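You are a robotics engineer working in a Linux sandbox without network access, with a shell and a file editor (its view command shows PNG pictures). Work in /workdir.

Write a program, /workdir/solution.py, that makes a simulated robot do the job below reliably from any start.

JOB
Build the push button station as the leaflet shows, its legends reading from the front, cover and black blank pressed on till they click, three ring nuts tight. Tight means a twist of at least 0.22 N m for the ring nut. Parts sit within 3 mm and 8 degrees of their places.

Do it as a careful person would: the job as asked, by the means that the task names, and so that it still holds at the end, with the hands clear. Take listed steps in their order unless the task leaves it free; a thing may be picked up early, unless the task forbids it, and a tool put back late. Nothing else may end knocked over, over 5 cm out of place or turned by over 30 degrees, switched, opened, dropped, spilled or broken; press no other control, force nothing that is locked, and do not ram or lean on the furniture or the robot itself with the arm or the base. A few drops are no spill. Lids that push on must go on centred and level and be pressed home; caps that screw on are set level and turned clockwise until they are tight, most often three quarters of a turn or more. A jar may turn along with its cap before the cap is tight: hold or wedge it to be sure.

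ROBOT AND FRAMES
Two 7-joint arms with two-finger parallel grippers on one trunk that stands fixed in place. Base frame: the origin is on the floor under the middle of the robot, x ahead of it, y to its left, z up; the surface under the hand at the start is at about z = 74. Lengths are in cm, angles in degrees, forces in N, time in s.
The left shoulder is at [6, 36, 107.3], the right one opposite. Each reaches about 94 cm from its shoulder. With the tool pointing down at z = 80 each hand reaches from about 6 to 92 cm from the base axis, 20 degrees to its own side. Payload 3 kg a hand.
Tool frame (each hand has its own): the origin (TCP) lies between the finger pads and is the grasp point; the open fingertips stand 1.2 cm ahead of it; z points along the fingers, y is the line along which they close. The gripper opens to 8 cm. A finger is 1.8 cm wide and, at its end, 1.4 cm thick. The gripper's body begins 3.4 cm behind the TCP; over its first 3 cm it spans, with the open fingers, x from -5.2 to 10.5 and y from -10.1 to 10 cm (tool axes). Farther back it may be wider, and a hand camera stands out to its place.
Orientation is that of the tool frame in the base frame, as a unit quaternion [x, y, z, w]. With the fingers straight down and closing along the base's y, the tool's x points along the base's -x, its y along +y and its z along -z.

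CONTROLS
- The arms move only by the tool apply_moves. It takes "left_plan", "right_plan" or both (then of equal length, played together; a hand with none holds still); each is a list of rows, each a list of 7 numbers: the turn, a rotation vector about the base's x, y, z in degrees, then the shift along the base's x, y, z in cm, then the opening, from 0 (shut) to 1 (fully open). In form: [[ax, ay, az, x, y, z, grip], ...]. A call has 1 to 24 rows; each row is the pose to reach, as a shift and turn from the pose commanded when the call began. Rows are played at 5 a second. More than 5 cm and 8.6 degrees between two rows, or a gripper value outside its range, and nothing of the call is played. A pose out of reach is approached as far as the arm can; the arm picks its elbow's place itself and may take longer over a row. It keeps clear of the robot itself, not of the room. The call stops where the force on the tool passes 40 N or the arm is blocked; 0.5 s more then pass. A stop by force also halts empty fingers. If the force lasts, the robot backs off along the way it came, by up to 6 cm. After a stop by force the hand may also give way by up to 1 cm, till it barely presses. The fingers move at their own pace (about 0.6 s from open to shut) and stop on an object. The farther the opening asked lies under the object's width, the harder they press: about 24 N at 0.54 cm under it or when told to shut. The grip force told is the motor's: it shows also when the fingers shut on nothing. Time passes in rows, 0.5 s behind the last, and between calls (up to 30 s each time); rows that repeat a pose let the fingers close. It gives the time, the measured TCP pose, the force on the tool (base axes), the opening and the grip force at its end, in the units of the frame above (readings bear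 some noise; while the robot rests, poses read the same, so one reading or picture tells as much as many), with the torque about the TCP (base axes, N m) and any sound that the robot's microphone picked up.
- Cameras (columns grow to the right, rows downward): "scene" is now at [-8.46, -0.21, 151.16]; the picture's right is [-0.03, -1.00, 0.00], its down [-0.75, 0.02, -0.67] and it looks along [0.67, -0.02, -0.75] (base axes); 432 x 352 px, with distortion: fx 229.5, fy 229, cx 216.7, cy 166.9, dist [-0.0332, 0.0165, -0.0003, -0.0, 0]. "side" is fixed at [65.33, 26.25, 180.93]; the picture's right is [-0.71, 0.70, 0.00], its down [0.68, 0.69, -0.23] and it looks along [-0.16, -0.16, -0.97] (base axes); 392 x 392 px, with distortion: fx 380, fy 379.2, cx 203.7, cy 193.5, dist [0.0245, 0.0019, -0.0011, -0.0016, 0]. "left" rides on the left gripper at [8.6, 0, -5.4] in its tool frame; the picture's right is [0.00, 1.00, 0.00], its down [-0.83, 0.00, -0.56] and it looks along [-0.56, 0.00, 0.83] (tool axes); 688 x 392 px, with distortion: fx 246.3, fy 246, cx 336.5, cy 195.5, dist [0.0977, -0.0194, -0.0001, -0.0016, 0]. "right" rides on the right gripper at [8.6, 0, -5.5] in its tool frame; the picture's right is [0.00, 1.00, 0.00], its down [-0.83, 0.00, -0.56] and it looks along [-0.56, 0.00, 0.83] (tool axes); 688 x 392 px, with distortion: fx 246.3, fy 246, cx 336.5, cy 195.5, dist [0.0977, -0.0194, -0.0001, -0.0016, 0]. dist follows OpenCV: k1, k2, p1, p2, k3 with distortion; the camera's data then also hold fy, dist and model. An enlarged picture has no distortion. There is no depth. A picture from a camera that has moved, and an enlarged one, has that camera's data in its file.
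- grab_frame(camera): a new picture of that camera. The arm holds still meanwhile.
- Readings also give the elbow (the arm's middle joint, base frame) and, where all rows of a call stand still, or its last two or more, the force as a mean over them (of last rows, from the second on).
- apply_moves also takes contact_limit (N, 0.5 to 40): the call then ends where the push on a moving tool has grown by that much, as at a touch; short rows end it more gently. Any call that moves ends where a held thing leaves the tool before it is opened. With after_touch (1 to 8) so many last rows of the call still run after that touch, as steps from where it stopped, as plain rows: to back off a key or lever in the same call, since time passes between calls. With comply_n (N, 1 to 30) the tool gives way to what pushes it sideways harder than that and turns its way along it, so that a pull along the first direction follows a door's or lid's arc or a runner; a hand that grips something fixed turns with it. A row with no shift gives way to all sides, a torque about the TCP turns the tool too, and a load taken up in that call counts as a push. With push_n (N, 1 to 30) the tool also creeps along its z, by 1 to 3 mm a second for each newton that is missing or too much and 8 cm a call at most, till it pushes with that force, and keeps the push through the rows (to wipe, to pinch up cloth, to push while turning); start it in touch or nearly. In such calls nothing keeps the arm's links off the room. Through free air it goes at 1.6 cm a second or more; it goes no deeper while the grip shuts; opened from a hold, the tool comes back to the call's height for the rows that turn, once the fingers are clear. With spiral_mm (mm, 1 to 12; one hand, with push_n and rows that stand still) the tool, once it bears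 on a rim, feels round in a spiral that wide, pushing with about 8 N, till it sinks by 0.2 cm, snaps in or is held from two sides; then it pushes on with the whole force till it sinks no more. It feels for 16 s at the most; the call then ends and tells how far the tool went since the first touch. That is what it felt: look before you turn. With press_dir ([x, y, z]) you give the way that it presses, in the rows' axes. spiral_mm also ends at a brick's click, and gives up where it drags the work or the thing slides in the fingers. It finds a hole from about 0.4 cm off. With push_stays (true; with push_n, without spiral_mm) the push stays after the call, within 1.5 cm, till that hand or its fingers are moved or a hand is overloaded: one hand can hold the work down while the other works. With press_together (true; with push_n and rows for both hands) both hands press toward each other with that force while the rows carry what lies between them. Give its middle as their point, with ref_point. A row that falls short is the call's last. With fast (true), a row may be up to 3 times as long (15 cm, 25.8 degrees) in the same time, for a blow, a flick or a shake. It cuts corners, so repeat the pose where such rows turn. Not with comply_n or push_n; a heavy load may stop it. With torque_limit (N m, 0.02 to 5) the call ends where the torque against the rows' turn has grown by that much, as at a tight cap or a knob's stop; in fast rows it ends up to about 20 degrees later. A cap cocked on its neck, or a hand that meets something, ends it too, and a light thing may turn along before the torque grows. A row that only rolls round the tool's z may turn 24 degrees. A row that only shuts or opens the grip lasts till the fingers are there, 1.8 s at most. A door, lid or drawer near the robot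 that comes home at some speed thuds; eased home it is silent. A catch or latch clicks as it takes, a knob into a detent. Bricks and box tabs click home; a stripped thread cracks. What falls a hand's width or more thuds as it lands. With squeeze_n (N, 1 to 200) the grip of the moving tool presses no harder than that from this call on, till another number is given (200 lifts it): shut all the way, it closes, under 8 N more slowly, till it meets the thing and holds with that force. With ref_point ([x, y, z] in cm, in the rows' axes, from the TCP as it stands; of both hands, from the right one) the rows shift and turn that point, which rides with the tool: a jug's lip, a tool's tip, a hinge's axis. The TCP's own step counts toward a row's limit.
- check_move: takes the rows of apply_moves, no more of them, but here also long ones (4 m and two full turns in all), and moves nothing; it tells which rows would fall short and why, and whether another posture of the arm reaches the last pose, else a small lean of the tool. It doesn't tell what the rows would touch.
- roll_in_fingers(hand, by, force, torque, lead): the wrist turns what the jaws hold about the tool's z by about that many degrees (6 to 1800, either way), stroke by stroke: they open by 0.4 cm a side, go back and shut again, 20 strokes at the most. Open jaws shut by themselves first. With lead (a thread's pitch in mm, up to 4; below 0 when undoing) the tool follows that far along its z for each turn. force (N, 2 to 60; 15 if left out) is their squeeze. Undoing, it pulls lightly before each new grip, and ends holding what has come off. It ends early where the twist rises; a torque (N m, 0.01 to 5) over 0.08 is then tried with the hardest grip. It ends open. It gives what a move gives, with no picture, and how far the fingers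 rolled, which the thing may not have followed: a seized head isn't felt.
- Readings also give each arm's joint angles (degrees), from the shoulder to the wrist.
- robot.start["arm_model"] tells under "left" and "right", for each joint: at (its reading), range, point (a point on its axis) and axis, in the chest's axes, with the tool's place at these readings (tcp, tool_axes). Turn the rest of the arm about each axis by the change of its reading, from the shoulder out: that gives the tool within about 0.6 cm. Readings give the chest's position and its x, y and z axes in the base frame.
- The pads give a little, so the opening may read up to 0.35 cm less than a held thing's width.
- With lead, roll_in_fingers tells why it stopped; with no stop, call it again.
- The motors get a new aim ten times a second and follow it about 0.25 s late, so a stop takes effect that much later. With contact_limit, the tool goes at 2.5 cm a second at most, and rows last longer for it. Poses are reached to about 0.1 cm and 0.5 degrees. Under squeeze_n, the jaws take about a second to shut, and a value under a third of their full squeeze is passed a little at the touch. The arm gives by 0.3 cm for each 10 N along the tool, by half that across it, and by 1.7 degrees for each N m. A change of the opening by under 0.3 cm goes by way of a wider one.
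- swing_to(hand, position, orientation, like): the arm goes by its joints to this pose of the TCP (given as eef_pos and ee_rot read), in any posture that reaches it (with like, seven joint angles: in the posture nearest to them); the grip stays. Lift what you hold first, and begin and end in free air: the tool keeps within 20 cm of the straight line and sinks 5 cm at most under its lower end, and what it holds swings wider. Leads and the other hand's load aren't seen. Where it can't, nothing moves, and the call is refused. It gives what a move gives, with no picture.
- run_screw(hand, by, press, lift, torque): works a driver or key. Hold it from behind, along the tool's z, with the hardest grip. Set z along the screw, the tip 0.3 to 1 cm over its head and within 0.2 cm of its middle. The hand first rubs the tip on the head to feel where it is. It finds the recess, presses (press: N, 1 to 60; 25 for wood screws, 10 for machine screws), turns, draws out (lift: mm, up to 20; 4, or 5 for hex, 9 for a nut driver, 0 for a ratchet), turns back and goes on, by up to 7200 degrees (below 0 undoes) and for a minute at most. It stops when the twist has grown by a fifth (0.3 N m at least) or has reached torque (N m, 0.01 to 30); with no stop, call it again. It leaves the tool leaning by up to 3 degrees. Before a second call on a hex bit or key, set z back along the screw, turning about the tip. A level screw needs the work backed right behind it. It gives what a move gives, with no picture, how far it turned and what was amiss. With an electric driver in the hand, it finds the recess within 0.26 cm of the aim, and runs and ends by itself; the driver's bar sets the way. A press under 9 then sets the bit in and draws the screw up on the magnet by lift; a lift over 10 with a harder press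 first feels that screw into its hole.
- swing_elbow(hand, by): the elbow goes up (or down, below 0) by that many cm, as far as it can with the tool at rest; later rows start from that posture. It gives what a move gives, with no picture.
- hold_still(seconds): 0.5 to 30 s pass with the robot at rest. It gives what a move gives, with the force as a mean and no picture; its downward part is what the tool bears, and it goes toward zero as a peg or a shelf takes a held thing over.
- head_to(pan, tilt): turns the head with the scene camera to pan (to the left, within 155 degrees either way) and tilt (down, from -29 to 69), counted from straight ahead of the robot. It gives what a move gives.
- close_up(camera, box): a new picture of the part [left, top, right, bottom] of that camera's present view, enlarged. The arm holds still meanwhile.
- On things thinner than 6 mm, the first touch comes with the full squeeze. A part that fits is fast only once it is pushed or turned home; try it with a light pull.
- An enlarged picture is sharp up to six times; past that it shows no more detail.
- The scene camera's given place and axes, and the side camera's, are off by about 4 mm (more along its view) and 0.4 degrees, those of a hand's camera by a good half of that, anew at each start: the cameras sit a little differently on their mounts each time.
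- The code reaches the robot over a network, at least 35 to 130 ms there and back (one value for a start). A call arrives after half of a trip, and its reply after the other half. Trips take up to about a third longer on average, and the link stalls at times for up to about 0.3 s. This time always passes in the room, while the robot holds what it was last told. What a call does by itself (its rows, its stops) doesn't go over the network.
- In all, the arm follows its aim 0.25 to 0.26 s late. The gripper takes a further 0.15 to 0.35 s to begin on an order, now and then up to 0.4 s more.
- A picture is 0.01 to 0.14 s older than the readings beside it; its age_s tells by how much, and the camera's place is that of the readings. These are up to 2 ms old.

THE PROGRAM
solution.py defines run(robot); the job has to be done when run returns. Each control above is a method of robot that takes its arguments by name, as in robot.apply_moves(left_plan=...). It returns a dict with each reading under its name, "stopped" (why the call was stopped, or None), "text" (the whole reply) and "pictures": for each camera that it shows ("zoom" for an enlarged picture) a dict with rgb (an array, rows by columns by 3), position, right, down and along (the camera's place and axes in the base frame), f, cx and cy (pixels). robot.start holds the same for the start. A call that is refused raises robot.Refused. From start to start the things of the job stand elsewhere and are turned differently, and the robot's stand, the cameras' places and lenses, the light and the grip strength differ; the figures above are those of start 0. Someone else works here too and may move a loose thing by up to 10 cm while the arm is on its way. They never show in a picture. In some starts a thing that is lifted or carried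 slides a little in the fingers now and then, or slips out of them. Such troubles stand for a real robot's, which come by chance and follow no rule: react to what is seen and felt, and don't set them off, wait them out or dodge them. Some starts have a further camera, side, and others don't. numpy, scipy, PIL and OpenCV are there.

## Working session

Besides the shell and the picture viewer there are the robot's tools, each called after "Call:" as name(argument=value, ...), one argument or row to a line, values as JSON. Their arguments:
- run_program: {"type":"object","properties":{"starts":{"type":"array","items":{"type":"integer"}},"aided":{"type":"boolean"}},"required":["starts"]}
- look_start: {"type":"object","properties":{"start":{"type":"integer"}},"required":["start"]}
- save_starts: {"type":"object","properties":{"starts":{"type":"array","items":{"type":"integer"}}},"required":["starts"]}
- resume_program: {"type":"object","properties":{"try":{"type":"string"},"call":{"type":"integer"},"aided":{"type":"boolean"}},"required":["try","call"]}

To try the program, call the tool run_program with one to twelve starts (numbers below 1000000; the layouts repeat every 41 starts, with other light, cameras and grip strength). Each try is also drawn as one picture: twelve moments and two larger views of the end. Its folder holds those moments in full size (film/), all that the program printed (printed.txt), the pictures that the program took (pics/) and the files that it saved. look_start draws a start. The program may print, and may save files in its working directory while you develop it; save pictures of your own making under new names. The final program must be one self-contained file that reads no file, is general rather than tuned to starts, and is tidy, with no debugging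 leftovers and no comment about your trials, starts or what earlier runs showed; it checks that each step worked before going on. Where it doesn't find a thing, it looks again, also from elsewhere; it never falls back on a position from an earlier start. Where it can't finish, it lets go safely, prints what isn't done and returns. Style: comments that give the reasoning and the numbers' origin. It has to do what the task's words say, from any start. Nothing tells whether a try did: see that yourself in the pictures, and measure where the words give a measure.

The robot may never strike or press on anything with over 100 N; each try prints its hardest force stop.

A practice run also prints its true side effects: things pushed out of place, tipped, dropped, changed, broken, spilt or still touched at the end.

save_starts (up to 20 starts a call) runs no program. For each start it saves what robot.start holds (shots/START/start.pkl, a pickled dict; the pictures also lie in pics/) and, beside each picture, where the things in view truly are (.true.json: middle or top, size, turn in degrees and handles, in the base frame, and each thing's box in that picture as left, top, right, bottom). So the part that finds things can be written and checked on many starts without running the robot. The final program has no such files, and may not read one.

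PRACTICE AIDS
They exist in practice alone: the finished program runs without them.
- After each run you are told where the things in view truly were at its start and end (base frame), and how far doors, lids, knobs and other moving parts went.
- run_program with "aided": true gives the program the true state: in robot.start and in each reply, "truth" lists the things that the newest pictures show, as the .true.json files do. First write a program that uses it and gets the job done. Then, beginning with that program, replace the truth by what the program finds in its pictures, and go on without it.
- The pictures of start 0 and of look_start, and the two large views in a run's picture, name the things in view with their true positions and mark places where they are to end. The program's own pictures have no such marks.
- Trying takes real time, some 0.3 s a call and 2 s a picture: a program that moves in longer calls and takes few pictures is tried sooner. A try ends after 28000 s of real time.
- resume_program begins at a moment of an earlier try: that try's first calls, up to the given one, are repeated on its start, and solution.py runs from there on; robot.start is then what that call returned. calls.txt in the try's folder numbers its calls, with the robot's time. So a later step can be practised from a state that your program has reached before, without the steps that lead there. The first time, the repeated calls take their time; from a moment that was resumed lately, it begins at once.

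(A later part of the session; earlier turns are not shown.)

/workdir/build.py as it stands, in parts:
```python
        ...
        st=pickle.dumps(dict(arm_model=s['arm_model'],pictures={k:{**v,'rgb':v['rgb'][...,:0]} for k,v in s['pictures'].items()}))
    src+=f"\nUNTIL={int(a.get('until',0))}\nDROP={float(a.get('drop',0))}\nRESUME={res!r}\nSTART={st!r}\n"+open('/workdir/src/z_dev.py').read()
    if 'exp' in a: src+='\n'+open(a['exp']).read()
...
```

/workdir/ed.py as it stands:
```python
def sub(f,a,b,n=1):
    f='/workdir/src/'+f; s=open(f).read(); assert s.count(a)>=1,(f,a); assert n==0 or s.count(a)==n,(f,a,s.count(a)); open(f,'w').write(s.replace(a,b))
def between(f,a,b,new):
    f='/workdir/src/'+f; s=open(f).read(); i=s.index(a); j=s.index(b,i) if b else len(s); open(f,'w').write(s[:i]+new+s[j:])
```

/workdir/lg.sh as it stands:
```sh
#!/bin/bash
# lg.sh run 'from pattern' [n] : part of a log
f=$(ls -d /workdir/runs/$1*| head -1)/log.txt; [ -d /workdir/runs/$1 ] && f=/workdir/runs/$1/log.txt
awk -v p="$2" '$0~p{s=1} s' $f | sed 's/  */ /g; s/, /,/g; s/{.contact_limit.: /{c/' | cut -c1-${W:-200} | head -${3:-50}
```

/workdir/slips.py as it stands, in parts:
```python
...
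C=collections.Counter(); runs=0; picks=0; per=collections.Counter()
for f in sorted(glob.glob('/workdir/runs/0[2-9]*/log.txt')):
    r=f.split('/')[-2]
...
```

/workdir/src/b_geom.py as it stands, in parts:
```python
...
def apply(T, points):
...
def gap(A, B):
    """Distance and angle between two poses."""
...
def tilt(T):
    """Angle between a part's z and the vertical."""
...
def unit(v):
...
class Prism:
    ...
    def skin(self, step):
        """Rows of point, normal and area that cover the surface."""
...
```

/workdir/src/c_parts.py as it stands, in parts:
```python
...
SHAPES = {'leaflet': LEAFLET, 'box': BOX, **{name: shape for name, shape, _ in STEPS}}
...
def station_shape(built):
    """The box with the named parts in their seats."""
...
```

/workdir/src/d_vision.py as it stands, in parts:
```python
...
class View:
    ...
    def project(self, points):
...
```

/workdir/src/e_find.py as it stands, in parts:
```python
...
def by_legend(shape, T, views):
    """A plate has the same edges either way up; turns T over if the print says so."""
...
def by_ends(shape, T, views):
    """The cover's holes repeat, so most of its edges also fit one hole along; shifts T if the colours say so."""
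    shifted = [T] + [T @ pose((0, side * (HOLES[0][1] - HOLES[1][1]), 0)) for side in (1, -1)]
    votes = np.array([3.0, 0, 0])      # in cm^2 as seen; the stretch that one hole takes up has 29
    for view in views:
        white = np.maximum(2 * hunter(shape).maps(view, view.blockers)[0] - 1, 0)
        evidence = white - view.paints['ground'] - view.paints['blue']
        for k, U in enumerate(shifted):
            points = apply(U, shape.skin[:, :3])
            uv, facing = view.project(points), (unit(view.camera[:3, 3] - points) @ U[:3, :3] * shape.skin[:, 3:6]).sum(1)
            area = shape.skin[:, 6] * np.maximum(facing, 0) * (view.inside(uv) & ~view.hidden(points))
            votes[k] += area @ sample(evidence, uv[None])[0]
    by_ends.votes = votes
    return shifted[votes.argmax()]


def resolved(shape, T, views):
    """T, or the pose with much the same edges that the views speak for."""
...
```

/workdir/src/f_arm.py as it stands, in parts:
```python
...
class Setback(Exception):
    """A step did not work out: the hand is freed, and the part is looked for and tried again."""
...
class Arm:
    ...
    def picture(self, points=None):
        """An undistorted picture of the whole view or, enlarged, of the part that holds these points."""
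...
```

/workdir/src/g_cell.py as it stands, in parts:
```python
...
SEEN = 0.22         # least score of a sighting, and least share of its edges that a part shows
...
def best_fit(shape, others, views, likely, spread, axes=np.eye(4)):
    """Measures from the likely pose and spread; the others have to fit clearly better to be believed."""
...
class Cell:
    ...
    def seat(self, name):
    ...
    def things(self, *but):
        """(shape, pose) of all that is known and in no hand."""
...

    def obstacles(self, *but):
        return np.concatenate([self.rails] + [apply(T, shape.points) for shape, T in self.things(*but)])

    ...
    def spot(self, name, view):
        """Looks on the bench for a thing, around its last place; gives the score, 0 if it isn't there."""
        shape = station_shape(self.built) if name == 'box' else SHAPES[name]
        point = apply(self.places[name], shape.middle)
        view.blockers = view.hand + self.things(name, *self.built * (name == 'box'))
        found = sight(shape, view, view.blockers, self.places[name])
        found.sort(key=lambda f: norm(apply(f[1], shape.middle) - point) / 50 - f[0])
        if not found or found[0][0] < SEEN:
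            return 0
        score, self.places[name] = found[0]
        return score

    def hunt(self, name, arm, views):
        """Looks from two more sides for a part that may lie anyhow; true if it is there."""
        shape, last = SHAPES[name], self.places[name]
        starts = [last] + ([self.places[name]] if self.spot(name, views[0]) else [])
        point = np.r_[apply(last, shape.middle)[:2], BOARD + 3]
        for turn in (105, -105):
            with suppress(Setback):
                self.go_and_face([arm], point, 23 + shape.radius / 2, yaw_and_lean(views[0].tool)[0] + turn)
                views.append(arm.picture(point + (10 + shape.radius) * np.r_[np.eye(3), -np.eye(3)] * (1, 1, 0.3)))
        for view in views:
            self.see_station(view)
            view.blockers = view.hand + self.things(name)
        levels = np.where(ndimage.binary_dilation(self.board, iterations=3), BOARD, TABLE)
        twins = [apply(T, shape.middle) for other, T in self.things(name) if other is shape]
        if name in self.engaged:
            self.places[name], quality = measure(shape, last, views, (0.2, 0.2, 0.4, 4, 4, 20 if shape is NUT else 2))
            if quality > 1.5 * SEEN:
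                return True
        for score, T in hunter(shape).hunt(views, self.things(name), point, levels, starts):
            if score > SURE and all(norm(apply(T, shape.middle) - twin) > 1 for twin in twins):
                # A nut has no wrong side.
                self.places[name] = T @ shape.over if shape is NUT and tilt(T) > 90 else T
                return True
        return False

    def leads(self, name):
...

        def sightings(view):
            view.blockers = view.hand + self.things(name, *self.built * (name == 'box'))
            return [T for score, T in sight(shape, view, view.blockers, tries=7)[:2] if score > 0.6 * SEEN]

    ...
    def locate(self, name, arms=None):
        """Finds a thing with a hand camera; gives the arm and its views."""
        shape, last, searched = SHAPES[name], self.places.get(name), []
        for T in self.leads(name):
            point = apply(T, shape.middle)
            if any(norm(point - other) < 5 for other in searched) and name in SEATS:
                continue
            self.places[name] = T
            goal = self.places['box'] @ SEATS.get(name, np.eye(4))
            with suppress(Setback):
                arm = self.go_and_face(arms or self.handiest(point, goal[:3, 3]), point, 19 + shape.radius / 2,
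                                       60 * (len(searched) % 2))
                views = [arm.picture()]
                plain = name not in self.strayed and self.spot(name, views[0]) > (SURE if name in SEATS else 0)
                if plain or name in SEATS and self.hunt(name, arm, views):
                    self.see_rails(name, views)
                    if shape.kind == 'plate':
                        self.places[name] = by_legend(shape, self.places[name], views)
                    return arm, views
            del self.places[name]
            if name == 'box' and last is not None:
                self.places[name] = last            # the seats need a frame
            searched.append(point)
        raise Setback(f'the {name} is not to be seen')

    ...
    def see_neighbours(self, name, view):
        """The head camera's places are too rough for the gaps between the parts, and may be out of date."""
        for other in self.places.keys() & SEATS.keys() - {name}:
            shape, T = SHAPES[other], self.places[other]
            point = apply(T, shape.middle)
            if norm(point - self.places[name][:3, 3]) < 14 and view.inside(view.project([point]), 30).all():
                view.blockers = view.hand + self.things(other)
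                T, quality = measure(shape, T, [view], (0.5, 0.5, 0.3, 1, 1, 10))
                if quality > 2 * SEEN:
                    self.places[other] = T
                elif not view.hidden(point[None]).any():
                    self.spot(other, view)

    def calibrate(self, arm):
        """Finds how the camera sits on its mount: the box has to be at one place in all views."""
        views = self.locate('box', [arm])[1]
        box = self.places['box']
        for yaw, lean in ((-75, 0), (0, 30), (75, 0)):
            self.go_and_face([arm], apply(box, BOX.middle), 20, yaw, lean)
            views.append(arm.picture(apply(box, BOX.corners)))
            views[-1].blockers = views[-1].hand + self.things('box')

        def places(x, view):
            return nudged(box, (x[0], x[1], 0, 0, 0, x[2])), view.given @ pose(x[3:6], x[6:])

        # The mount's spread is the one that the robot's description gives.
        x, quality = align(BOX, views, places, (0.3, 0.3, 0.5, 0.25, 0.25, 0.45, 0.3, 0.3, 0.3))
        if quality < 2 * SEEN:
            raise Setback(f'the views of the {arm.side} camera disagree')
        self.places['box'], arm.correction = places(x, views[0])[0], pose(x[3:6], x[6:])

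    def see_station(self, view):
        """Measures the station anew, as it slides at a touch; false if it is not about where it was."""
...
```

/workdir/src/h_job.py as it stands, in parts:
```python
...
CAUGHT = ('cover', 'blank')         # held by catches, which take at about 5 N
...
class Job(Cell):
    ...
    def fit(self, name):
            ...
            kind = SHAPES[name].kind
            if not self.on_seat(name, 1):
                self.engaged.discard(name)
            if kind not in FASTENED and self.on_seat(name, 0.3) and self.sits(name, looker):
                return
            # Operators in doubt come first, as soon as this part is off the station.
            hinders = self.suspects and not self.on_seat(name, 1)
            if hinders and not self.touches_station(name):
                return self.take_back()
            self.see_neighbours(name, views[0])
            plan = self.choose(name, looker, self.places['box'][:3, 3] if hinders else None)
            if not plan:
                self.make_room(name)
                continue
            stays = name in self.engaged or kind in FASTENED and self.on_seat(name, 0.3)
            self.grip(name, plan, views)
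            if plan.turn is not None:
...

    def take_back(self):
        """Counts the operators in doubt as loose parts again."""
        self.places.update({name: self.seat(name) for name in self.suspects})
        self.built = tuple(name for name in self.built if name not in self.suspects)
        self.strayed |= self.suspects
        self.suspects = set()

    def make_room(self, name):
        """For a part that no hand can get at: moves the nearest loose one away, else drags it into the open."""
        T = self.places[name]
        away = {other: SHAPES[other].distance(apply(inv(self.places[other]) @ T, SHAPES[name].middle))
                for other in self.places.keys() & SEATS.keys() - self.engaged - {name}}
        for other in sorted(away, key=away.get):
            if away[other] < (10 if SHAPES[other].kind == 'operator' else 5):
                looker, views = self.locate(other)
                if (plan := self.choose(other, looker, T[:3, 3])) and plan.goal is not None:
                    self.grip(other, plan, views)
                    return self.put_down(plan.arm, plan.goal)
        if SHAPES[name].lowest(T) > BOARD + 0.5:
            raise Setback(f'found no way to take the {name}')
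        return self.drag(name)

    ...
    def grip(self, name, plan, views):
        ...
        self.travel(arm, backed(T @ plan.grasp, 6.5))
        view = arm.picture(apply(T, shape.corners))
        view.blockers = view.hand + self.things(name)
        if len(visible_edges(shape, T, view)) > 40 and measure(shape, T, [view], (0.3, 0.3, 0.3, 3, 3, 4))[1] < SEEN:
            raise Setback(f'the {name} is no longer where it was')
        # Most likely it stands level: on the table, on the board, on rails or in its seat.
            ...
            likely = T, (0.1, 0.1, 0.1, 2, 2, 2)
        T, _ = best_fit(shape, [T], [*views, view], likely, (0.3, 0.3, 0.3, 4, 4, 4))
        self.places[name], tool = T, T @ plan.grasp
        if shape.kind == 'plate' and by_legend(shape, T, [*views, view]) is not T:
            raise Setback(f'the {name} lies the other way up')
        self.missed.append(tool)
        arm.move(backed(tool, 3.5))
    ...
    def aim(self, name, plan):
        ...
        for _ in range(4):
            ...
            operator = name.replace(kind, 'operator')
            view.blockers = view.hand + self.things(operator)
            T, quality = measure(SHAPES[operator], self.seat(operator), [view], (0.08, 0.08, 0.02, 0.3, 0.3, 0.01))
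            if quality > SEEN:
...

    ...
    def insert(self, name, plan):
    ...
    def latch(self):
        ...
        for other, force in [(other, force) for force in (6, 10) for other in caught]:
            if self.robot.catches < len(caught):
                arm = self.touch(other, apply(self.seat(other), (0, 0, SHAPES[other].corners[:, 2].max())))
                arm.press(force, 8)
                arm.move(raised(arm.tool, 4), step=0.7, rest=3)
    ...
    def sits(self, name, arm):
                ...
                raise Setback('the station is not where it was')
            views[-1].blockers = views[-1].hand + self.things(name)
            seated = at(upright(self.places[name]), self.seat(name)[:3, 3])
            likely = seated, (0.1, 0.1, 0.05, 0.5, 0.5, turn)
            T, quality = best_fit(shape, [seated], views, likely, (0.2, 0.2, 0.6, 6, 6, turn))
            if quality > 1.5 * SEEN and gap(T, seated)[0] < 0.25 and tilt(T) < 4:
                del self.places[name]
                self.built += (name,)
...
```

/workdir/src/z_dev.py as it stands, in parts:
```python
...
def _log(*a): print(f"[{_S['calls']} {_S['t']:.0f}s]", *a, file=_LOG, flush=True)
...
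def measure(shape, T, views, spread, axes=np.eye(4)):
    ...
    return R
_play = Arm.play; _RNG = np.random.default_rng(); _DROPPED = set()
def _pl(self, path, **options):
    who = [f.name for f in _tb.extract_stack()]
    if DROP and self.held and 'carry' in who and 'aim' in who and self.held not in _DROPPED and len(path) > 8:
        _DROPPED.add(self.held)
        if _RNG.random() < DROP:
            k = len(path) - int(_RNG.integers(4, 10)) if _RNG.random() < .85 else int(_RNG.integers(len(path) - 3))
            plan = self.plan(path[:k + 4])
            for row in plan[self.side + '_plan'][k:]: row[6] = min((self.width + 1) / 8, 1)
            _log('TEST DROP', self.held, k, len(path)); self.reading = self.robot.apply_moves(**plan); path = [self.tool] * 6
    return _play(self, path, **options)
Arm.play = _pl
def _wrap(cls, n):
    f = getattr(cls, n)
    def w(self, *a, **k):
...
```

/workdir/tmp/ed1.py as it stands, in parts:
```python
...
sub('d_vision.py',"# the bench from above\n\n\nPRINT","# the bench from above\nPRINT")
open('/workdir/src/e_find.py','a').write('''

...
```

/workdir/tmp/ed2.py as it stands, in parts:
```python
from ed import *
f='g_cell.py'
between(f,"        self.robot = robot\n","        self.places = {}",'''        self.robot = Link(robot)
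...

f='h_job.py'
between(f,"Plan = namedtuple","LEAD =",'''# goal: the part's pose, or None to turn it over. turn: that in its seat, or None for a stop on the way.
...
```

```bash
cd /workdir && cat > tmp/p.py <<'EOF'
import sys; sys.path.insert(0,'/workdir')
from ed import *
sub('e_find.py',"    by_ends.votes = votes\n","")
sub('e_find.py','''    votes = np.array([3.0, 0, 0])      # in cm^2 as seen; the stretch that one hole takes up has 29
''','''    votes = np.array([3.0, 0, 0])       # in cm^2 as seen: T has a lead of a tenth of one hole's stretch
''')
sub('e_find.py','''            uv, facing = view.project(points), (unit(view.camera[:3, 3] - points) @ U[:3, :3] * shape.skin[:, 3:6]).sum(1)
''','''            uv = view.project(points)
            facing = (unit(view.camera[:3, 3] - points) @ U[:3, :3] * shape.skin[:, 3:6]).sum(1)
''')
sub('g_cell.py','''    def obstacles(self, *but):''','''    def attend(self, name, *views):
        """Tells the views what may hide this thing; gives its shape, for the box with all that is built into it."""
        for view in views:
            view.blockers = view.hand + self.things(name, *self.built * (name == 'box'))
        return station_shape(self.built) if name == 'box' else SHAPES[name]

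    def obstacles(self, *but):''')
sub('g_cell.py','''        shape = station_shape(self.built) if name == 'box' else SHAPES[name]
        point = apply(self.places[name], shape.middle)
        view.blockers = view.hand + self.things(name, *self.built * (name == 'box'))
''','''        shape = self.attend(name, view)
        point = apply(self.places[name], shape.middle)
''')
sub('g_cell.py','''            self.see_station(view)
            view.blockers = view.hand + self.things(name)
''','''            self.see_station(view)
        self.attend(name, *views)
''')
sub('g_cell.py','''        shape = station_shape(self.built) if name == 'box' else SHAPES[name]

        def sightings(view):
            view.blockers = view.hand + self.things(name, *self.built * (name == 'box'))
''','''        def sightings(view):
            shape = self.attend(name, view)
''')
sub('g_cell.py','''                    if shape.kind == 'plate':
                        self.places[name] = by_legend(shape, self.places[name], views)
''','''                    self.places[name] = resolved(shape, self.places[name], views)
''')
sub('g_cell.py','''                view.blockers = view.hand + self.things(other)
''','''                self.attend(other, view)
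''')
sub('g_cell.py','''            views[-1].blockers = views[-1].hand + self.things('box')
''','''        self.attend('box', *views)
''')
sub('g_cell.py','''        shape = station_shape(self.built)
        view.blockers = view.hand + self.things('box', *self.built)
''','''        shape = self.attend('box', view)
''')
sub('g_cell.py','''            view.blockers = view.hand + self.things(name)
            T, quality = measure(SHAPES[name], self.seat(name), [view], (0.1, 0.1, 0.05, 1, 1, 2))
''','''            T, quality = measure(self.attend(name, view), self.seat(name), [view], (0.1, 0.1, 0.05, 1, 1, 2))
''')
sub('h_job.py','''        view = arm.picture(apply(T, shape.corners))
        view.blockers = view.hand + self.things(name)
''','''        view = arm.picture(apply(T, shape.corners))
        views = [*views, view]
        self.attend(name, *views)
''')
sub('h_job.py','''        T, _ = best_fit(shape, [T], [*views, view], likely''','''        T, _ = best_fit(shape, [T], views, likely''')
sub('h_job.py','''        if shape.kind == 'plate' and by_legend(shape, T, [*views, view]) is not T:
            raise Setback(f'the {name} lies the other way up')
''','''        if resolved(shape, T, views) is not T:
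            raise Setback(f'the {name} does not lie as it seemed to')
''')
sub('h_job.py','''            view.blockers = view.hand + self.things(operator)
''','''            self.attend(operator, view)
''')
sub('h_job.py','''            views[-1].blockers = views[-1].hand + self.things(name)
''','''            self.attend(name, views[-1])
''')
sub('h_job.py','''            if quality > 1.5 * SEEN and gap(T, seated)[0] < 0.25 and tilt(T) < 4:
''','''            if quality > 1.5 * SEEN and gap(T, seated)[0] < 0.25 and tilt(T) < 4 and resolved(shape, T, views) is T:
''')
between('h_job.py','    def take_back(self)','    def make_room(','''    def take_back(self, names):
        """Counts these parts as loose again, so that they are looked at from all sides."""
        self.places.update({name: self.seat(name) for name in names})
        self.built = tuple(name for name in self.built if name not in names)
        self.strayed, self.suspects = self.strayed | names, self.suspects - names

''')
sub('h_job.py','return self.take_back()','return self.take_back(self.suspects)')
sub('h_job.py','''        if self.robot.catches < len(caught):
            raise Setback(f'the {" or the "''','''        if self.robot.catches < len(caught):
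            self.take_back({self.built[-1]} & {*CAUGHT})
            raise Setback(f'the {" or the "''')
between('z_dev.py','def _pl(self, path','Arm.play = _pl','''def _pl(self, path, **options):
    who = [f.name for f in _tb.extract_stack()]
    if DROP and self.held and 'insert' in who and self.held not in _DROPPED:
        lift = 'lift' in who; carry = 'carry' in who and 'aim' in who and len(path) > 8
        if carry: _DROPPED.add(self.held)
        if lift and _RNG.random() < DROP * .25 or carry and _RNG.random() < DROP * .75:
            _DROPPED.add(self.held)
            k = int(_RNG.integers(1, len(path))) if lift else int(_RNG.integers(len(path) - 3))
            plan = self.plan((list(path) + [path[-1]] * 4)[:min(k + 4, 24)])
            for row in plan[self.side + '_plan'][k:]: row[6] = min((self.width + 1) / 8, 1)
            _log('TEST DROP', self.held, 'lift' if lift else 'carry', k, len(path)); self.reading = self.robot.apply_moves(**plan); path = [self.tool] * 6; options = {}
    return _play(self, path, **options)
''')
sub('z_dev.py','''_play = Arm.play;''','''_ends = by_ends
def by_ends(shape, T, views):
    R = _ends(shape, T, views)
    if R is not T: _log('  ENDS shift', (R - T)[:3, 3])
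    return R
_play = Arm.play;''')
EOF
./py tmp/p.py && grep -n "blockers =" src/g_cell.py src/h_job.py; python3 build.py drop=0.2; ./py slips.py 033 | tail -12
```

```text
src/g_cell.py:58:            view.blockers = view.hand + self.things(name, *self.built * (name == 'box'))
src/h_job.py:359:        view.blockers = view.hand[:1] + self.things()
2221 lines
033_start49 18 operator:carry+4s operator:carry+4s operator:carry+4s
4 63 Counter({('operator', 'slipped'): 3}) Counter({0: 3, 3: 1})
```

Call:
run_program(
  starts=[85,88,89,90,91,92,93,94,95,96],
  aided=true,
)

```text
start 85: the program ran to its end; ended at 1069 s after 578 calls; force stops 0; side effects: none; picture: runs/035_start85/film.png
truly, at the start (base frame, cm): white button operator middle [38.1, 13.8, 78.3], turned 2.0 degrees; white legend plate middle [44.0, -28.0, 75.9], turned -90.0 degrees; green button operator middle [74.9, 19.6, 77.4], turned 3.0 degrees; green legend plate middle [44.0, -35.0, 75.9], turned -90.0 degrees; red button operator middle [75.8, 29.7, 77.4], turned 145.0 degrees; red legend plate middle [44.0, -21.0, 75.9], turned -90.0 degrees; station cover middle [64.8, -3.0, 76.5], turned -90.0 degrees; ring nut middle [55.0, -22.5, 75.4], turned -90.0 degrees; ring nut middle [60.0, -28.7, 75.4], turned -90.0 degrees; ring nut middle [55.0, -34.9, 75.4], turned -90.0 degrees; black hole blank middle [65.0, 17.0, 75.7], turned -90.0 degrees; station box middle [53.0, -2.0, 76.8], turned -90.0 degrees; green kit board middle [54.0, -3.0, 75.0], turned -90.0 degrees; leaflet middle [91.7, -7.6, 87.3], turned -87.0 degrees; blue work shirt middle [66.7, -52.7, 78.4]
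truly, at the end (base frame, cm): white button operator middle [52.6, 6.8, 79.0], turned -2.0 degrees; white legend plate middle [53.2, 6.8, 79.9], turned -91.0 degrees; green button operator middle [52.7, 0.3, 79.0], turned -1.0 degrees; green legend plate middle [53.2, 0.3, 79.9], turned -89.0 degrees; red button operator middle [52.6, -6.2, 79.0], turned 88.0 degrees; red legend plate middle [53.2, -6.2, 79.9], turned -90.0 degrees; station cover middle [53.0, -3.0, 79.1], turned -90.0 degrees; ring nut middle [52.6, 6.8, 80.6], turned -148.0 degrees; ring nut middle [52.7, 0.3, 80.6], turned -102.0 degrees; ring nut middle [52.6, -6.2, 80.6], turned 167.0 degrees; black hole blank middle [52.6, -12.7, 79.9], turned -178.0 degrees
Setback: the white operator slipped out of the fingers
Setback: the red plate slipped out of the fingers
The station is built.
t 1068.6 wall 1052

start 88: the program ran to its end; ended at 1035 s after 568 calls; force stops 0; side effects: none; picture: runs/035_start88/film.png
truly, at the start (base frame, cm): white button operator middle [30.1, 12.1, 78.3], turned -76.0 degrees; white legend plate middle [34.0, -38.0, 75.9], turned -90.0 degrees; green button operator middle [29.5, 18.3, 78.3], turned 120.0 degrees; green legend plate middle [34.0, -45.0, 75.9], turned -90.0 degrees; red button operator middle [64.8, -12.5, 77.4], turned -97.0 degrees; red legend plate middle [34.0, -31.0, 75.9], turned -90.0 degrees; station cover middle [54.8, -13.0, 76.5], turned -90.0 degrees; ring nut middle [45.0, -32.5, 75.4], turned -90.0 degrees; ring nut middle [50.0, -38.7, 75.4], turned -90.0 degrees; ring nut middle [43.9, -40.8, 75.4], turned -85.0 degrees; black hole blank middle [55.0, 7.0, 75.7], turned -90.0 degrees; station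 box middle [43.0, -12.0, 76.8], turned -90.0 degrees; green kit board middle [44.0, -13.0, 75.0], turned -90.0 degrees; blue work shirt middle [56.7, -62.7, 78.4]; leaflet middle [82.4, -14.1, 87.3], turned -102.0 degrees
truly, at the end (base frame, cm): white button operator middle [42.6, -3.3, 79.0], turned 179.0 degrees; white legend plate middle [43.2, -3.3, 79.9], turned -91.0 degrees; green button operator middle [42.5, -9.9, 79.0], turned 89.0 degrees; green legend plate middle [43.1, -9.8, 79.9], turned -90.0 degrees; red button operator middle [42.5, -16.3, 79.0], turned 178.0 degrees; red legend plate middle [43.1, -16.3, 79.9], turned -91.0 degrees; station cover middle [42.9, -13.1, 79.1], turned -90.0 degrees; ring nut middle [42.5, -16.3, 80.6], turned -149.0 degrees; ring nut middle [42.6, -3.3, 80.6], turned -57.0 degrees; ring nut middle [42.5, -9.9, 80.6], turned -103.0 degrees; black hole blank middle [42.5, -22.8, 79.9], turned -170.0 degrees; blue work shirt middle [56.7, -62.7, 78.4]
Setback: the cover slipped out of the fingers
Setback: the green nut slipped out of the fingers
Setback: the fingers shut to 0.0 cm on the red nut
The station is built.
t 1035.5 wall 1068

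start 89: the program ran to its end; ended at 830 s after 476 calls; force stops 0; side effects: none; picture: runs/035_start89/film.png
truly, at the start (base frame, cm): white button operator middle [42.3, 16.4, 78.3], turned -107.0 degrees; white legend plate middle [39.0, -43.0, 75.9], turned -90.0 degrees; green button operator middle [40.3, -9.8, 78.3], turned -154.0 degrees; green legend plate middle [39.0, -50.0, 75.9], turned -90.0 degrees; red button operator middle [44.5, 1.5, 78.3], turned 57.0 degrees; red legend plate middle [39.0, -36.0, 75.9], turned -90.0 degrees; station cover middle [59.8, -18.0, 76.5], turned -90.0 degrees; ring nut middle [50.0, -37.5, 75.4], turned -90.0 degrees; ring nut middle [55.0, -43.7, 75.4], turned -90.0 degrees; ring nut middle [51.8, -50.6, 75.4], turned -69.0 degrees; black hole blank middle [60.0, 2.0, 75.7], turned -90.0 degrees; station box middle [48.0, -17.0, 76.8], turned -90.0 degrees; green kit board middle [49.0, -18.0, 75.0], turned -90.0 degrees; leaflet middle [78.5, -5.5, 87.3], turned -92.0 degrees; blue work shirt middle [61.7, -67.7, 78.4]
truly, at the end (base frame, cm): white button operator middle [47.4, -8.2, 79.0], turned 179.0 degrees; white legend plate middle [48.1, -8.2, 79.9], turned -90.0 degrees; green button operator middle [47.4, -14.7, 79.0], turned 179.0 degrees; green legend plate middle [48.1, -14.7, 79.9], turned -90.0 degrees; red button operator middle [47.4, -21.2, 79.0], turned -1.0 degrees; red legend plate middle [48.1, -21.2, 79.9], turned -90.0 degrees; station cover middle [47.9, -18.0, 79.1], turned -90.0 degrees; ring nut middle [47.4, -14.7, 80.6], turned 168.0 degrees; ring nut middle [47.4, -8.2, 80.6], turned -148.0 degrees; ring nut middle [47.4, -21.2, 80.6], turned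 -57.0 degrees; black hole blank middle [47.5, -27.7, 79.9], turned -172.0 degrees; blue work shirt middle [61.7, -67.7, 78.4]
Setback: the green plate slipped out of the fingers
The station is built.
t 830.1 wall 920

start 90: the program ran to its end; ended at 930 s after 535 calls; force stops 0; side effects: none; picture: runs/035_start90/film.png
truly, at the start (base frame, cm): white button operator middle [35.8, -9.9, 77.4], turned 12.0 degrees; white legend plate middle [44.0, -33.0, 75.9], turned -90.0 degrees; green button operator middle [69.4, 31.9, 77.4], turned 66.0 degrees; green legend plate middle [44.0, -40.0, 75.9], turned -90.0 degrees; red button operator middle [43.5, 7.9, 78.3], turned -96.0 degrees; red legend plate middle [44.0, -26.0, 75.9], turned -90.0 degrees; station cover middle [65.7, -7.7, 76.5], turned -78.0 degrees; ring nut middle [55.0, -27.5, 75.4], turned -90.0 degrees; ring nut middle [59.2, -33.0, 75.4], turned 77.0 degrees; ring nut middle [55.0, -39.9, 75.4], turned -90.0 degrees; black hole blank middle [65.0, 12.0, 75.7], turned -90.0 degrees; station box middle [53.0, -7.0, 76.8], turned -90.0 degrees; green kit board middle [54.0, -8.0, 75.0], turned -90.0 degrees; blue work shirt middle [66.7, -57.7, 78.4]
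truly, at the end (base frame, cm): white button operator middle [52.6, 1.7, 79.0], turned 90.0 degrees; white legend plate middle [53.2, 1.7, 79.9], turned -91.0 degrees; green button operator middle [52.5, -4.8, 79.0], turned -1.0 degrees; green legend plate middle [53.1, -4.8, 79.9], turned -90.0 degrees; red button operator middle [52.5, -11.3, 79.0], turned 179.0 degrees; red legend plate middle [53.1, -11.3, 79.9], turned -91.0 degrees; station cover middle [52.9, -8.0, 79.1], turned -90.0 degrees; ring nut middle [52.6, 1.7, 80.6], turned -148.0 degrees; ring nut middle [52.5, -11.3, 80.6], turned 33.0 degrees; ring nut middle [52.5, -4.8, 80.6], turned 167.0 degrees; black hole blank middle [52.5, -17.8, 79.9], turned -11.0 degrees
Setback: the cover slipped out of the fingers
The station is built.
t 930.0 wall 929

start 91: the program ran to its end; ended at 1318 s after 684 calls; force stops 0; side effects: none; picture: runs/035_start91/film.png
truly, at the start (base frame, cm): white button operator middle [32.2, -18.1, 78.3], turned 85.0 degrees; white legend plate middle [34.0, -43.0, 75.9], turned -90.0 degrees; green button operator middle [65.4, 14.6, 75.9], turned -123.0 degrees; green legend plate middle [34.0, -50.0, 75.9], turned -90.0 degrees; red button operator middle [35.5, 14.1, 78.3], turned 166.0 degrees; red legend plate middle [34.0, -36.0, 75.9], turned -90.0 degrees; station cover middle [54.8, -18.0, 76.5], turned -90.0 degrees; ring nut middle [45.0, -37.5, 75.4], turned -90.0 degrees; ring nut middle [50.0, -43.7, 75.4], turned -90.0 degrees; ring nut middle [45.0, -49.9, 75.4], turned -90.0 degrees; black hole blank middle [55.0, 2.0, 75.7], turned -90.0 degrees; leaflet middle [74.0, -31.0, 87.3], turned -93.0 degrees; station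 box middle [43.0, -17.0, 76.8], turned -90.0 degrees; green kit board middle [44.0, -18.0, 75.0], turned -90.0 degrees; blue work shirt middle [56.7, -67.7, 78.4]
truly, at the end (base frame, cm): white button operator middle [42.6, -8.2, 79.0], turned -2.0 degrees; white legend plate middle [43.2, -8.1, 79.9], turned -90.0 degrees; green button operator middle [42.5, -14.7, 79.0], turned -2.0 degrees; green legend plate middle [43.1, -14.7, 79.9], turned -90.0 degrees; red button operator middle [42.5, -21.2, 79.0], turned 88.0 degrees; red legend plate middle [43.1, -21.2, 79.9], turned -90.0 degrees; station cover middle [42.9, -17.9, 79.1], turned -90.0 degrees; ring nut middle [42.6, -8.2, 80.6], turned -56.0 degrees; ring nut middle [42.5, -14.7, 80.6], turned -147.0 degrees; ring nut middle [42.5, -21.2, 80.6], turned 167.0 degrees; black hole blank middle [42.5, -27.7, 79.9], turned -177.0 degrees; blue work shirt middle [56.7, -67.7, 78.4]
Setback: the red plate slipped out of the fingers
Setback: the red plate slipped out of the fingers
Setback: the fingers shut to 0.0 cm on the white nut
The station is built.
t 1318.0 wall 1261

start 92: the program ran to its end; ended at 898 s after 505 calls; force stops 0; side effects: none; picture: runs/035_start92/film.png
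truly, at the start (base frame, cm): white button operator middle [41.8, 19.0, 78.3], turned -180.0 degrees; white legend plate middle [44.0, -33.0, 75.9], turned -90.0 degrees; green button operator middle [65.1, 33.8, 77.4], turned 92.0 degrees; green legend plate middle [44.0, -40.0, 75.9], turned -90.0 degrees; red button operator middle [41.8, -11.1, 78.3], turned -138.0 degrees; red legend plate middle [44.0, -26.0, 75.9], turned -90.0 degrees; station cover middle [64.8, -8.0, 76.5], turned -90.0 degrees; ring nut middle [55.0, -27.5, 75.4], turned -90.0 degrees; ring nut middle [60.0, -33.7, 75.4], turned -90.0 degrees; ring nut middle [53.5, -38.4, 75.4], turned 145.0 degrees; black hole blank middle [63.0, 12.2, 75.7], turned 26.0 degrees; station box middle [53.0, -7.0, 76.8], turned -90.0 degrees; green kit board middle [54.0, -8.0, 75.0], turned -90.0 degrees; blue work shirt middle [66.7, -57.7, 78.4]; leaflet middle [86.0, -8.0, 87.3], turned -91.0 degrees
truly, at the end (base frame, cm): white button operator middle [52.6, 1.7, 79.0], turned 89.0 degrees; white legend plate middle [53.2, 1.7, 79.9], turned -90.0 degrees; green button operator middle [52.7, -4.8, 79.0], turned 89.0 degrees; green legend plate middle [53.3, -4.8, 79.9], turned -90.0 degrees; red button operator middle [52.7, -11.2, 79.0], turned 180.0 degrees; red legend plate middle [53.3, -11.3, 79.9], turned -90.0 degrees; station cover middle [53.0, -8.0, 79.1], turned -90.0 degrees; ring nut middle [52.6, 1.7, 80.6], turned -147.0 degrees; ring nut middle [52.7, -4.8, 80.6], turned -147.0 degrees; ring nut middle [52.7, -11.2, 80.6], turned 80.0 degrees; black hole blank middle [52.7, -17.8, 79.9], turned -84.0 degrees
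Setback: the green plate slipped out of the fingers
Setback: the blank is no longer where it was
The station is built.
t 897.6 wall 982

start 93: the program ran to its end; ended at 1280 s after 668 calls; force stops 0; side effects: none; picture: runs/035_start93/film.png
truly, at the start (base frame, cm): white button operator middle [36.8, 16.2, 78.3], turned -47.0 degrees; white legend plate middle [39.0, -33.0, 75.9], turned -90.0 degrees; green button operator middle [37.7, 9.4, 78.3], turned 125.0 degrees; green legend plate middle [39.0, -40.0, 75.9], turned -90.0 degrees; red button operator middle [62.5, 22.7, 78.3], turned 36.0 degrees; red legend plate middle [39.0, -26.0, 75.9], turned -90.0 degrees; station cover middle [59.8, -8.0, 76.5], turned -90.0 degrees; ring nut middle [50.0, -27.5, 75.4], turned -90.0 degrees; ring nut middle [55.0, -33.7, 75.4], turned -90.0 degrees; ring nut middle [50.0, -39.9, 75.4], turned -90.0 degrees; black hole blank middle [58.9, 13.5, 75.7], turned 140.0 degrees; station box middle [48.0, -7.0, 76.8], turned -90.0 degrees; green kit board middle [49.0, -8.0, 75.0], turned -90.0 degrees; leaflet middle [77.4, 2.7, 87.3], turned -87.0 degrees; blue work shirt middle [61.7, -57.7, 78.4]
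truly, at the end (base frame, cm): white button operator middle [47.6, 1.8, 79.0], turned -92.0 degrees; white legend plate middle [48.2, 1.8, 79.9], turned -90.0 degrees; green button operator middle [47.6, -4.7, 79.0], turned 89.0 degrees; green legend plate middle [48.2, -4.7, 79.9], turned -89.0 degrees; red button operator middle [47.6, -11.2, 79.0], turned -2.0 degrees; red legend plate middle [48.2, -11.2, 79.9], turned -90.0 degrees; station cover middle [48.0, -8.0, 79.1], turned -90.0 degrees; ring nut middle [47.6, 1.8, 80.6], turned -147.0 degrees; ring nut middle [47.6, -4.7, 80.6], turned 124.0 degrees; ring nut middle [47.6, -11.2, 80.6], turned 167.0 degrees; black hole blank middle [47.5, -17.7, 79.9], turned -139.0 degrees; blue work shirt middle [61.7, -57.7, 78.4]
Setback: the white operator slipped out of the fingers
Setback: the green operator slipped out of the fingers
Setback: the red operator is no longer where it was
Setback: the green nut slipped out of the fingers
Setback: the red nut slipped out of the fingers
The station is built.
t 1279.8 wall 1244

start 94: the program ran to its end; ended at 1001 s after 537 calls; force stops 1, the hardest at 44 N; side effects: none; picture: runs/035_start94/film.png
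truly, at the start (base frame, cm): white button operator middle [57.8, 29.8, 78.3], turned -97.0 degrees; white legend plate middle [34.0, -23.0, 75.9], turned -90.0 degrees; green button operator middle [40.3, 35.5, 78.3], turned 140.0 degrees; green legend plate middle [34.0, -30.0, 75.9], turned -90.0 degrees; red button operator middle [35.8, -8.4, 78.3], turned 21.0 degrees; red legend plate middle [34.0, -16.0, 75.9], turned -90.0 degrees; station cover middle [54.8, 2.0, 76.5], turned -90.0 degrees; ring nut middle [43.3, -16.2, 75.4], turned -30.0 degrees; ring nut middle [50.0, -23.7, 75.4], turned -90.0 degrees; ring nut middle [45.0, -29.9, 75.4], turned -90.0 degrees; black hole blank middle [55.0, 22.0, 75.7], turned -90.0 degrees; leaflet middle [76.3, 12.9, 87.3], turned -95.0 degrees; station box middle [43.0, 3.0, 76.8], turned -90.0 degrees; green kit board middle [44.0, 2.0, 75.0], turned -90.0 degrees; blue work shirt middle [56.7, -47.7, 78.4]
truly, at the end (base frame, cm): white button operator middle [42.6, 11.8, 79.0], turned -2.0 degrees; white legend plate middle [43.1, 11.8, 79.9], turned -90.0 degrees; green button operator middle [42.5, 5.3, 79.0], turned 88.0 degrees; green legend plate middle [43.1, 5.3, 79.9], turned -90.0 degrees; red button operator middle [42.5, -1.2, 79.0], turned 88.0 degrees; red legend plate middle [43.1, -1.2, 79.9], turned -90.0 degrees; station cover middle [42.9, 2.0, 79.1], turned -90.0 degrees; ring nut middle [42.5, -1.2, 80.6], turned -147.0 degrees; ring nut middle [42.6, 11.8, 80.6], turned -12.0 degrees; ring nut middle [42.5, 5.3, 80.6], turned -57.0 degrees; black hole blank middle [42.5, -7.7, 79.9], turned -11.0 degrees; orange relay middle [51.9, -77.2, 77.7], turned -90.0 degrees; blue topped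 relay middle [51.9, -83.8, 77.7], turned -90.0 degrees; blue work shirt middle [56.7, -47.7, 78.4]; grey timer middle [58.5, -77.2, 77.9], turned -90.0 degrees
Setback: the white operator slipped out of the fingers
Setback: the green operator has slid in the fingers
Setback: the green operator is no longer where it was
The station is built.
t 1000.8 wall 984

start 95: the program ran to its end; ended at 2310 s after 1188 calls; force stops 0; side effects: none; picture: runs/035_start95/film.png
truly, at the start (base frame, cm): white button operator middle [49.9, 33.7, 78.3], turned 20.0 degrees; white legend plate middle [44.0, -23.0, 75.9], turned -90.0 degrees; green button operator middle [41.0, 26.2, 78.3], turned 64.0 degrees; green legend plate middle [44.0, -30.0, 75.9], turned -90.0 degrees; red button operator middle [58.1, 36.8, 78.3], turned 162.0 degrees; red legend plate middle [44.0, -16.0, 75.9], turned -90.0 degrees; station cover middle [64.8, 2.0, 76.5], turned -90.0 degrees; ring nut middle [55.0, -17.5, 75.4], turned -90.0 degrees; ring nut middle [60.0, -23.7, 75.4], turned -90.0 degrees; ring nut middle [55.0, -29.9, 75.4], turned -90.0 degrees; black hole blank middle [65.1, 20.7, 75.7], turned -143.0 degrees; station box middle [53.0, 3.0, 76.8], turned -90.0 degrees; green kit board middle [54.0, 2.0, 75.0], turned -90.0 degrees; leaflet middle [82.7, -1.9, 87.3], turned -92.0 degrees
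truly, at the end (base frame, cm): white button operator middle [52.7, 11.8, 79.0], turned 88.0 degrees; white legend plate middle [53.3, 11.8, 79.9], turned -90.0 degrees; green button operator middle [52.7, 5.3, 79.0], turned 88.0 degrees; green legend plate middle [53.3, 5.3, 79.9], turned -90.0 degrees; red button operator middle [52.7, -1.2, 79.0], turned 89.0 degrees; red legend plate middle [53.2, -1.2, 79.9], turned -90.0 degrees; station cover middle [53.0, 2.1, 79.1], turned -90.0 degrees; ring nut middle [52.7, -1.2, 80.6], turned 169.0 degrees; ring nut middle [52.7, 11.8, 80.6], turned -13.0 degrees; ring nut middle [52.7, 5.3, 80.6], turned -13.0 degrees; black hole blank middle [52.6, -7.7, 79.9], turned -127.0 degrees; orange relay middle [61.9, -77.2, 77.7], turned -90.0 degrees
Setback: the green operator slipped out of the fingers
Setback: the green operator slipped out of the fingers
Setback: the green operator gets no nearer to its seat
Setback: the green operator gets no nearer to its seat
Setback: the green operator is no longer where it was
Setback: the green operator slipped out of the fingers
Setback: the green operator gets no nearer to its seat
Setback: the white plate slipped out of the fingers
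Setback: the green plate slipped out of the fingers
Setback: the green plate slipped out of the fingers
Setback: the green nut slipped out of the fingers
The station is built.
t 2309.6 wall 2155

start 96: the program ran to its end; ended at 892 s after 493 calls; force stops 0; side effects: none; picture: runs/035_start96/film.png
truly, at the start (base frame, cm): white button operator middle [64.3, 23.2, 78.3], turned 53.0 degrees; white legend plate middle [39.0, -33.0, 75.9], turned -90.0 degrees; green button operator middle [52.5, 17.6, 78.3], turned 78.0 degrees; green legend plate middle [39.0, -40.0, 75.9], turned -90.0 degrees; red button operator middle [40.0, -10.5, 78.3], turned 77.0 degrees; red legend plate middle [39.0, -26.0, 75.9], turned -90.0 degrees; station cover middle [60.8, -11.8, 76.5], turned -109.0 degrees; ring nut middle [50.0, -27.5, 75.4], turned -90.0 degrees; ring nut middle [55.0, -33.7, 75.4], turned -90.0 degrees; ring nut middle [50.0, -39.9, 75.4], turned -90.0 degrees; black hole blank middle [60.0, 12.0, 75.7], turned -90.0 degrees; leaflet middle [87.1, -19.9, 87.3], turned -73.0 degrees; station box middle [48.0, -7.0, 76.8], turned -90.0 degrees; green kit board middle [49.0, -8.0, 75.0], turned -90.0 degrees
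truly, at the end (base frame, cm): white button operator middle [47.5, 1.8, 79.0], turned 88.0 degrees; white legend plate middle [48.1, 1.8, 79.9], turned -89.0 degrees; green button operator middle [47.6, -4.7, 79.0], turned 89.0 degrees; green legend plate middle [48.1, -4.7, 79.9], turned -90.0 degrees; red button operator middle [47.6, -11.2, 79.0], turned 90.0 degrees; red legend plate middle [48.1, -11.2, 79.9], turned -89.0 degrees; station cover middle [47.9, -8.0, 79.1], turned -90.0 degrees; ring nut middle [47.6, -4.7, 80.6], turned -147.0 degrees; ring nut middle [47.5, 1.8, 80.6], turned -146.0 degrees; ring nut middle [47.6, -11.2, 80.6], turned -57.0 degrees; black hole blank middle [47.5, -17.8, 79.9], turned -16.0 degrees; blue work shirt middle [61.7, -57.7, 78.4]
Setback: the white nut slipped out of the fingers
The station is built.
t 891.5 wall 963
```

```bash
cd /workdir; grep -c "TEST DROP" runs/035*/log.txt | tr '\n' ' '; echo; grep -n -E "STOP" runs/035_start94/log.txt | grep -v -E "contact|torque" | cut -c1-300; W=230 ./lg.sh 035_start94 'FIT green operator' 60
```

```text
runs/035_start85/log.txt:1 runs/035_start88/log.txt:2 runs/035_start89/log.txt:1 runs/035_start90/log.txt:1 runs/035_start91/log.txt:1 runs/035_start92/log.txt:1 runs/035_start93/log.txt:1 runs/035_start94/log.txt:1 runs/035_start95/log.txt:3 runs/035_start96/log.txt:1 
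141:[99 177s]   carry.move l 23  [34.43 20.02 82.77] y-55.5 l1.0 F [-0.7, 0.7, -0.2] Tz 0.0 w 2.08   STOP row 7 (left hand): the force on the tool passed its limit at 44 N (the readings are from after the stop) {'stops so far': '1, the hardest at 44 N'}
318:[208 395s]   lower.press l 6 {'push_n': 5, 'press_dir': [0, 0, -1], 'spiral_mm': 2} [42.96  2.09 80.13] y-90.1 l4.8 F [0.5, -0.3, -2.2] Tz -0.12 w 5.61   STOP row 6 (left hand): it sank and bears again, or is held from two sides {'the left tool went since the first touch': [-0.02, -0.08, -1.98],
411:[268 486s]   lower.press l 6 {'push_n': 5, 'press_dir': [0, 0, -1], 'spiral_mm': 2} [43.24  5.19 81.21] y179.9 l1.6 F [0.1, 0.4, 1.1] Tz -0.01 w 4.35   STOP row 6 (left hand): it sank and bears again, or is held from two sides {'the left tool went since the first touch': [0.01, -0.07, -0.93], 's
[87 160s] FIT green operator (wall 149)
[87 160s] LOCATE green operator (wall 149)
[89 164s] travel.move l 11 [36.85 35.59 90.02] y-0.3 l0.1 F [-0.6,0.3,0.2] Tz 0.02 w 3.76 J [36,-29,-45,170,-35,36,24] 
[90 164s] sight#38 green operator v22 [0.57,0.57] [40.54 35.51 74.82] h-39.2 t0.6 err [ 0.2 0.02 -0.08] true y140.0 t0
[90 164s] CHOOSE green operator left (wall 152)
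[91 164s] plan left pick [40.48 35.52 79.91] y-39.2 l0.6 w 2.98 place ('[42.65 5.29 80.61] y-90.2 l0.0',0) FINAL
[91 164s] GRIP green operator (wall 153)
[92 168s] travel.move l 10 [40.5 35.58 86.39] y-38.9 l0.9 F [0.3,0.7,-0.7] Tz 0.0 w 4.14 J [56,-15,-63,165,-33,24,-15] 
[93 168s] picture v23 tool differs [ 0.01 0.04 -0. ] 0.07
[93 168s] fit#39 grip green operator v[23] q0.69 d[-0.11 0.01 0.12] r[ 0.26 0.52 -0.33] -> [40.4 35.54 74.93] h-39.5 t0.2 err [0.09 0.03 0.03] true y140.0 t0
[93 168s] fit#40 best_fit green operator v[22,23] q0.66 d[-0.13 0. 0. ] r[ 0. -0. -0.51] -> [40.4 35.51 74.9 ] h-39.7 t0.0 err [0.1 0.01 0. ] true y140.0 t0
[93 168s] fit#41 wide green operator v[22,23] q0.67 d[-0.11 0.01 0.11] r[ 0.26 0.48 -0.26] -> [40.4 35.54 74.93] h-39.4 t0.2 err [0.09 0.03 0.03] true y140.0 t0
[94 169s] grip.move l 2 [40.48 35.53 83.57] y-39.4 l0.0 F [0.6,0.5,-0.2] Tz 0.01 w 4.14 
[95 171s] grip.feel l 9 {c4} [40.38 35.51 79.87] y-39.9 l0.0 F [-0.1,0.7,0.4] Tz -0.01 w 4.14 
[96 173s] take.shut l 1 {'squeeze_n': 200} [40.36 35.5 79.82] y-39.9 l0.0 F [0.7,-0.1,0.1] Tz 0.03 w 2.96 g41.4 
[96 173s] INSERT green operator (wall 158)
[97 174s] lift.feel l 5 {c8} [40.35 35.54 82.44] y-39.9 l0.1 F [-0.6,-0.4,-0.9] Tz 0.0 w 2.96 
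[99 177s] carry.move l 23 [34.43 20.02 82.77] y-55.5 l1.0 F [-0.7,0.7,-0.2] Tz 0.0 w 2.08 STOP row 7 (left hand): the force on the tool passed its limit at 44 N (the readings are from after the stop) {'stops so far': '1,the hardes
[99 177s] SETBACK Setback the green operator has slid in the fingers
[99 177s] FREE_HANDS (wall 162)
[99 177s] PUT_DOWN left (wall 162)
[101 179s] lift.feel l 5 {c8} [34.59 20.03 85.38] y-55.4 l0.9 F [-0.3,0.2,0.1] Tz 0.0 w 0.0 {'stops so far': '1,the hardest at 44 N'}
[101 179s] SETBACK Setback the green operator slipped out of the fingers
[102 180s] free_hands.open l 1 [34.6 20.03 85.37] y-55.4 l0.9 F [-0.3,-0.8,0.0] Tz -0.02 w 0.98 {'stops so far': '1,the hardest at 44 N'}
[102 180s] RECHECK (wall 164)
[102 180s] LOCATE box (wall 164)
[104 184s] travel.move l 12 [36.75 2.98 92.96] y-0.0 l0.4 F [-0.5,0.5,0.7] Tz 0.04 w 0.98 J [84,-4,-37,146,-4,37,50] {'stops so far': '1,the hardest at 44 N'}
[105 184s] picture v24 tool differs [-0.01 0.01 -0.03] 0.03
[105 184s] sight#42 station v24 [0.46] [43.09 2.01 74.9 ] h-0.2 t0.0 err [ 0.1 0.01 -0. ] true y-90.0 t0
[105 184s] fit#43 recheck white operator v[24] q0.69 d[-0.07 -0.01 0. ] r[ 0.58 -0.36 0.15] -> [42.67 11.82 75.52] h-0.0 t0.7 err [0.15 0.08 0.02] true y0.0 t0
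[105 184s] FIT green operator (wall 170)
[105 184s] LOCATE green operator (wall 170)
[106 191s] travel.move l 22 [ 28.79 63.04 105.23] y0.5 l0.1 F [0.3,-0.2,-0.2] Tz -0.01 w 0.98 J [15,-62,-55,150,-47,82,-9] {'stops so far': '1,the hardest at 44 N'}
[106 191s] STRAIGHTEN left (wall 173)
[107 192s] park.straighten l 1 {c15} [ 28.79 63.03 105.22] y0.5 l0.1 F [-0.1,0.1,-0.1] Tz 0.02 w 0.98 {'stops so far': '1,the hardest at 44 N'}
[108 194s] swing left [-36.4,-34.4,-12.6,153.7,-8.1,60.3,-43.0] None
[110 200s] travel.move r 24 [45.73 4.77 92.85] y0.0 l0.3 F [0.0,0.3,-0.4] Tz 0.0 w 7.99 J [11,18,36,122,-15,44,56] {'stops so far': '1,the hardest at 44 N'}
[111 202s] travel.move r 9 [31.48 20.05 90.39] y0.1 l0.4 F [-0.3,0.6,0.6] Tz -0.02 w 7.99 J [32,28,35,112,-22,46,80] {'stops so far': '1,the hardest at 44 N'}
[112 202s] picture v25 tool differs [0.01 0.02 0.02] 0.15
[112 202s] HUNT green operator right (wall 179)
[112 202s] sight#44 green operator v25 [0.61,0.01] [34.17 22.94 74.99] h139.7 t0.9 err [-0.07 0.01 0.09] true y141.0 t0
[114 207s] travel.move r 18 [35.97 14.83 93.23] y105.0 l0.2 F [1.3,0.8,-0.7] Tz -0.02 w 7.99 J [6,30,58,116,-33,51,-24] {'stops so far': '1,the hardest at 44 N'}
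[115 207s] picture v26 tool differs [-0.04 0.05 0.02] 0.19
[117 212s] travel.move r 22 [37.54 24.9 93.21] y-120.2 l0.2 F [-0.2,-0.4,0.4] Tz -0.03 w 7.99 J [14,57,67,90,-54,71,-149] {'stops so far': '1,the hardest at 44 N'}
[118 212s] picture v27 tool differs [-0.06 -0.06 -0.02] 0.15
[118 212s] fit#45 see_station station v[25] q0.73 d[-0.05 -0.09 -0.02] r[0. 0. 0.18] -> [43.05 1.92 74.88] h-0.0 t0.0 err [ 0.05 -0.08 -0.02] true y-90.0 t0
[118 212s] fit#46 see_station station v[26] q0.70 d[-0.07 0.04 0.02] r[ 0. -0. 0.13] -> [42.98 1.96 74.92] h0.1 t0.0 err [-0.02 -0.04 0.02] true y-90.0 t0
[118 212s] fit#47 see_station station v[27] q0.71 d[ 0.01 -0.06 0.01] r[-0. -0. 0.09] -> [42.99 1.9 74.91] h0.2 t0.0 err [-0.01 -0.1 0.01] true y-90.0 t0
[118 212s] hunt#48 green operator v[25,26,27] [0.65,0.65,0.65,0.65,0.65,0.64,0.64,0.63,0.05] [34.12 22.93 74.96] h-40.0 t0.2 err [-0.08 0.02 0.06] true y141.0 t0
[118 212s] CHOOSE green operator right (wall 207)
[119 212s] plan right pick [34.13 22.91 80.05] y140.0 l0.2 w 2.98 place ('[42.58 5.16 80.61] y90.2 l0.0',0) FINAL
[119 212s] GRIP green operator (wall 214)
[120 233s] travel.move r 18 [34.13 22.95 86.47] y139.9 l0.2 F [-0.3,0.3,0.2] Tz 0.0 w 4.2 J [19,49,53,101,-47,55,-48] {'stops so far': '1,the hardest at 44 N'}
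[121 233s] picture v28 tool differs [-0.07 0.03 0.01] 0.14
[121 233s] fit#49 grip green operator v[28] q0.02 d[-0.01 -0.07 -0.01] r[ 0.53 0.88 -0.61] -> [34.05 22.89 74.96] h-40.7 t1.2 err [-3.59 -4.56 0.06] true y135.0 t0
[121 233s] SETBACK Setback the green operator is no longer where it was
[121 233s] FREE_HANDS (wall 218)
[121 233s] RECHECK (wall 218)
[121 233s] LOCATE box (wall 218)
[123 239s] travel.move r 23 [36.69 2.81 93.17] y0.0 l0.4 F [0.0,0.1,0.1] Tz -0.02 w 4.2 J [4,5,47,137,-6,40,56] {'stops so far': '1,the hardest at 44 N'}
```

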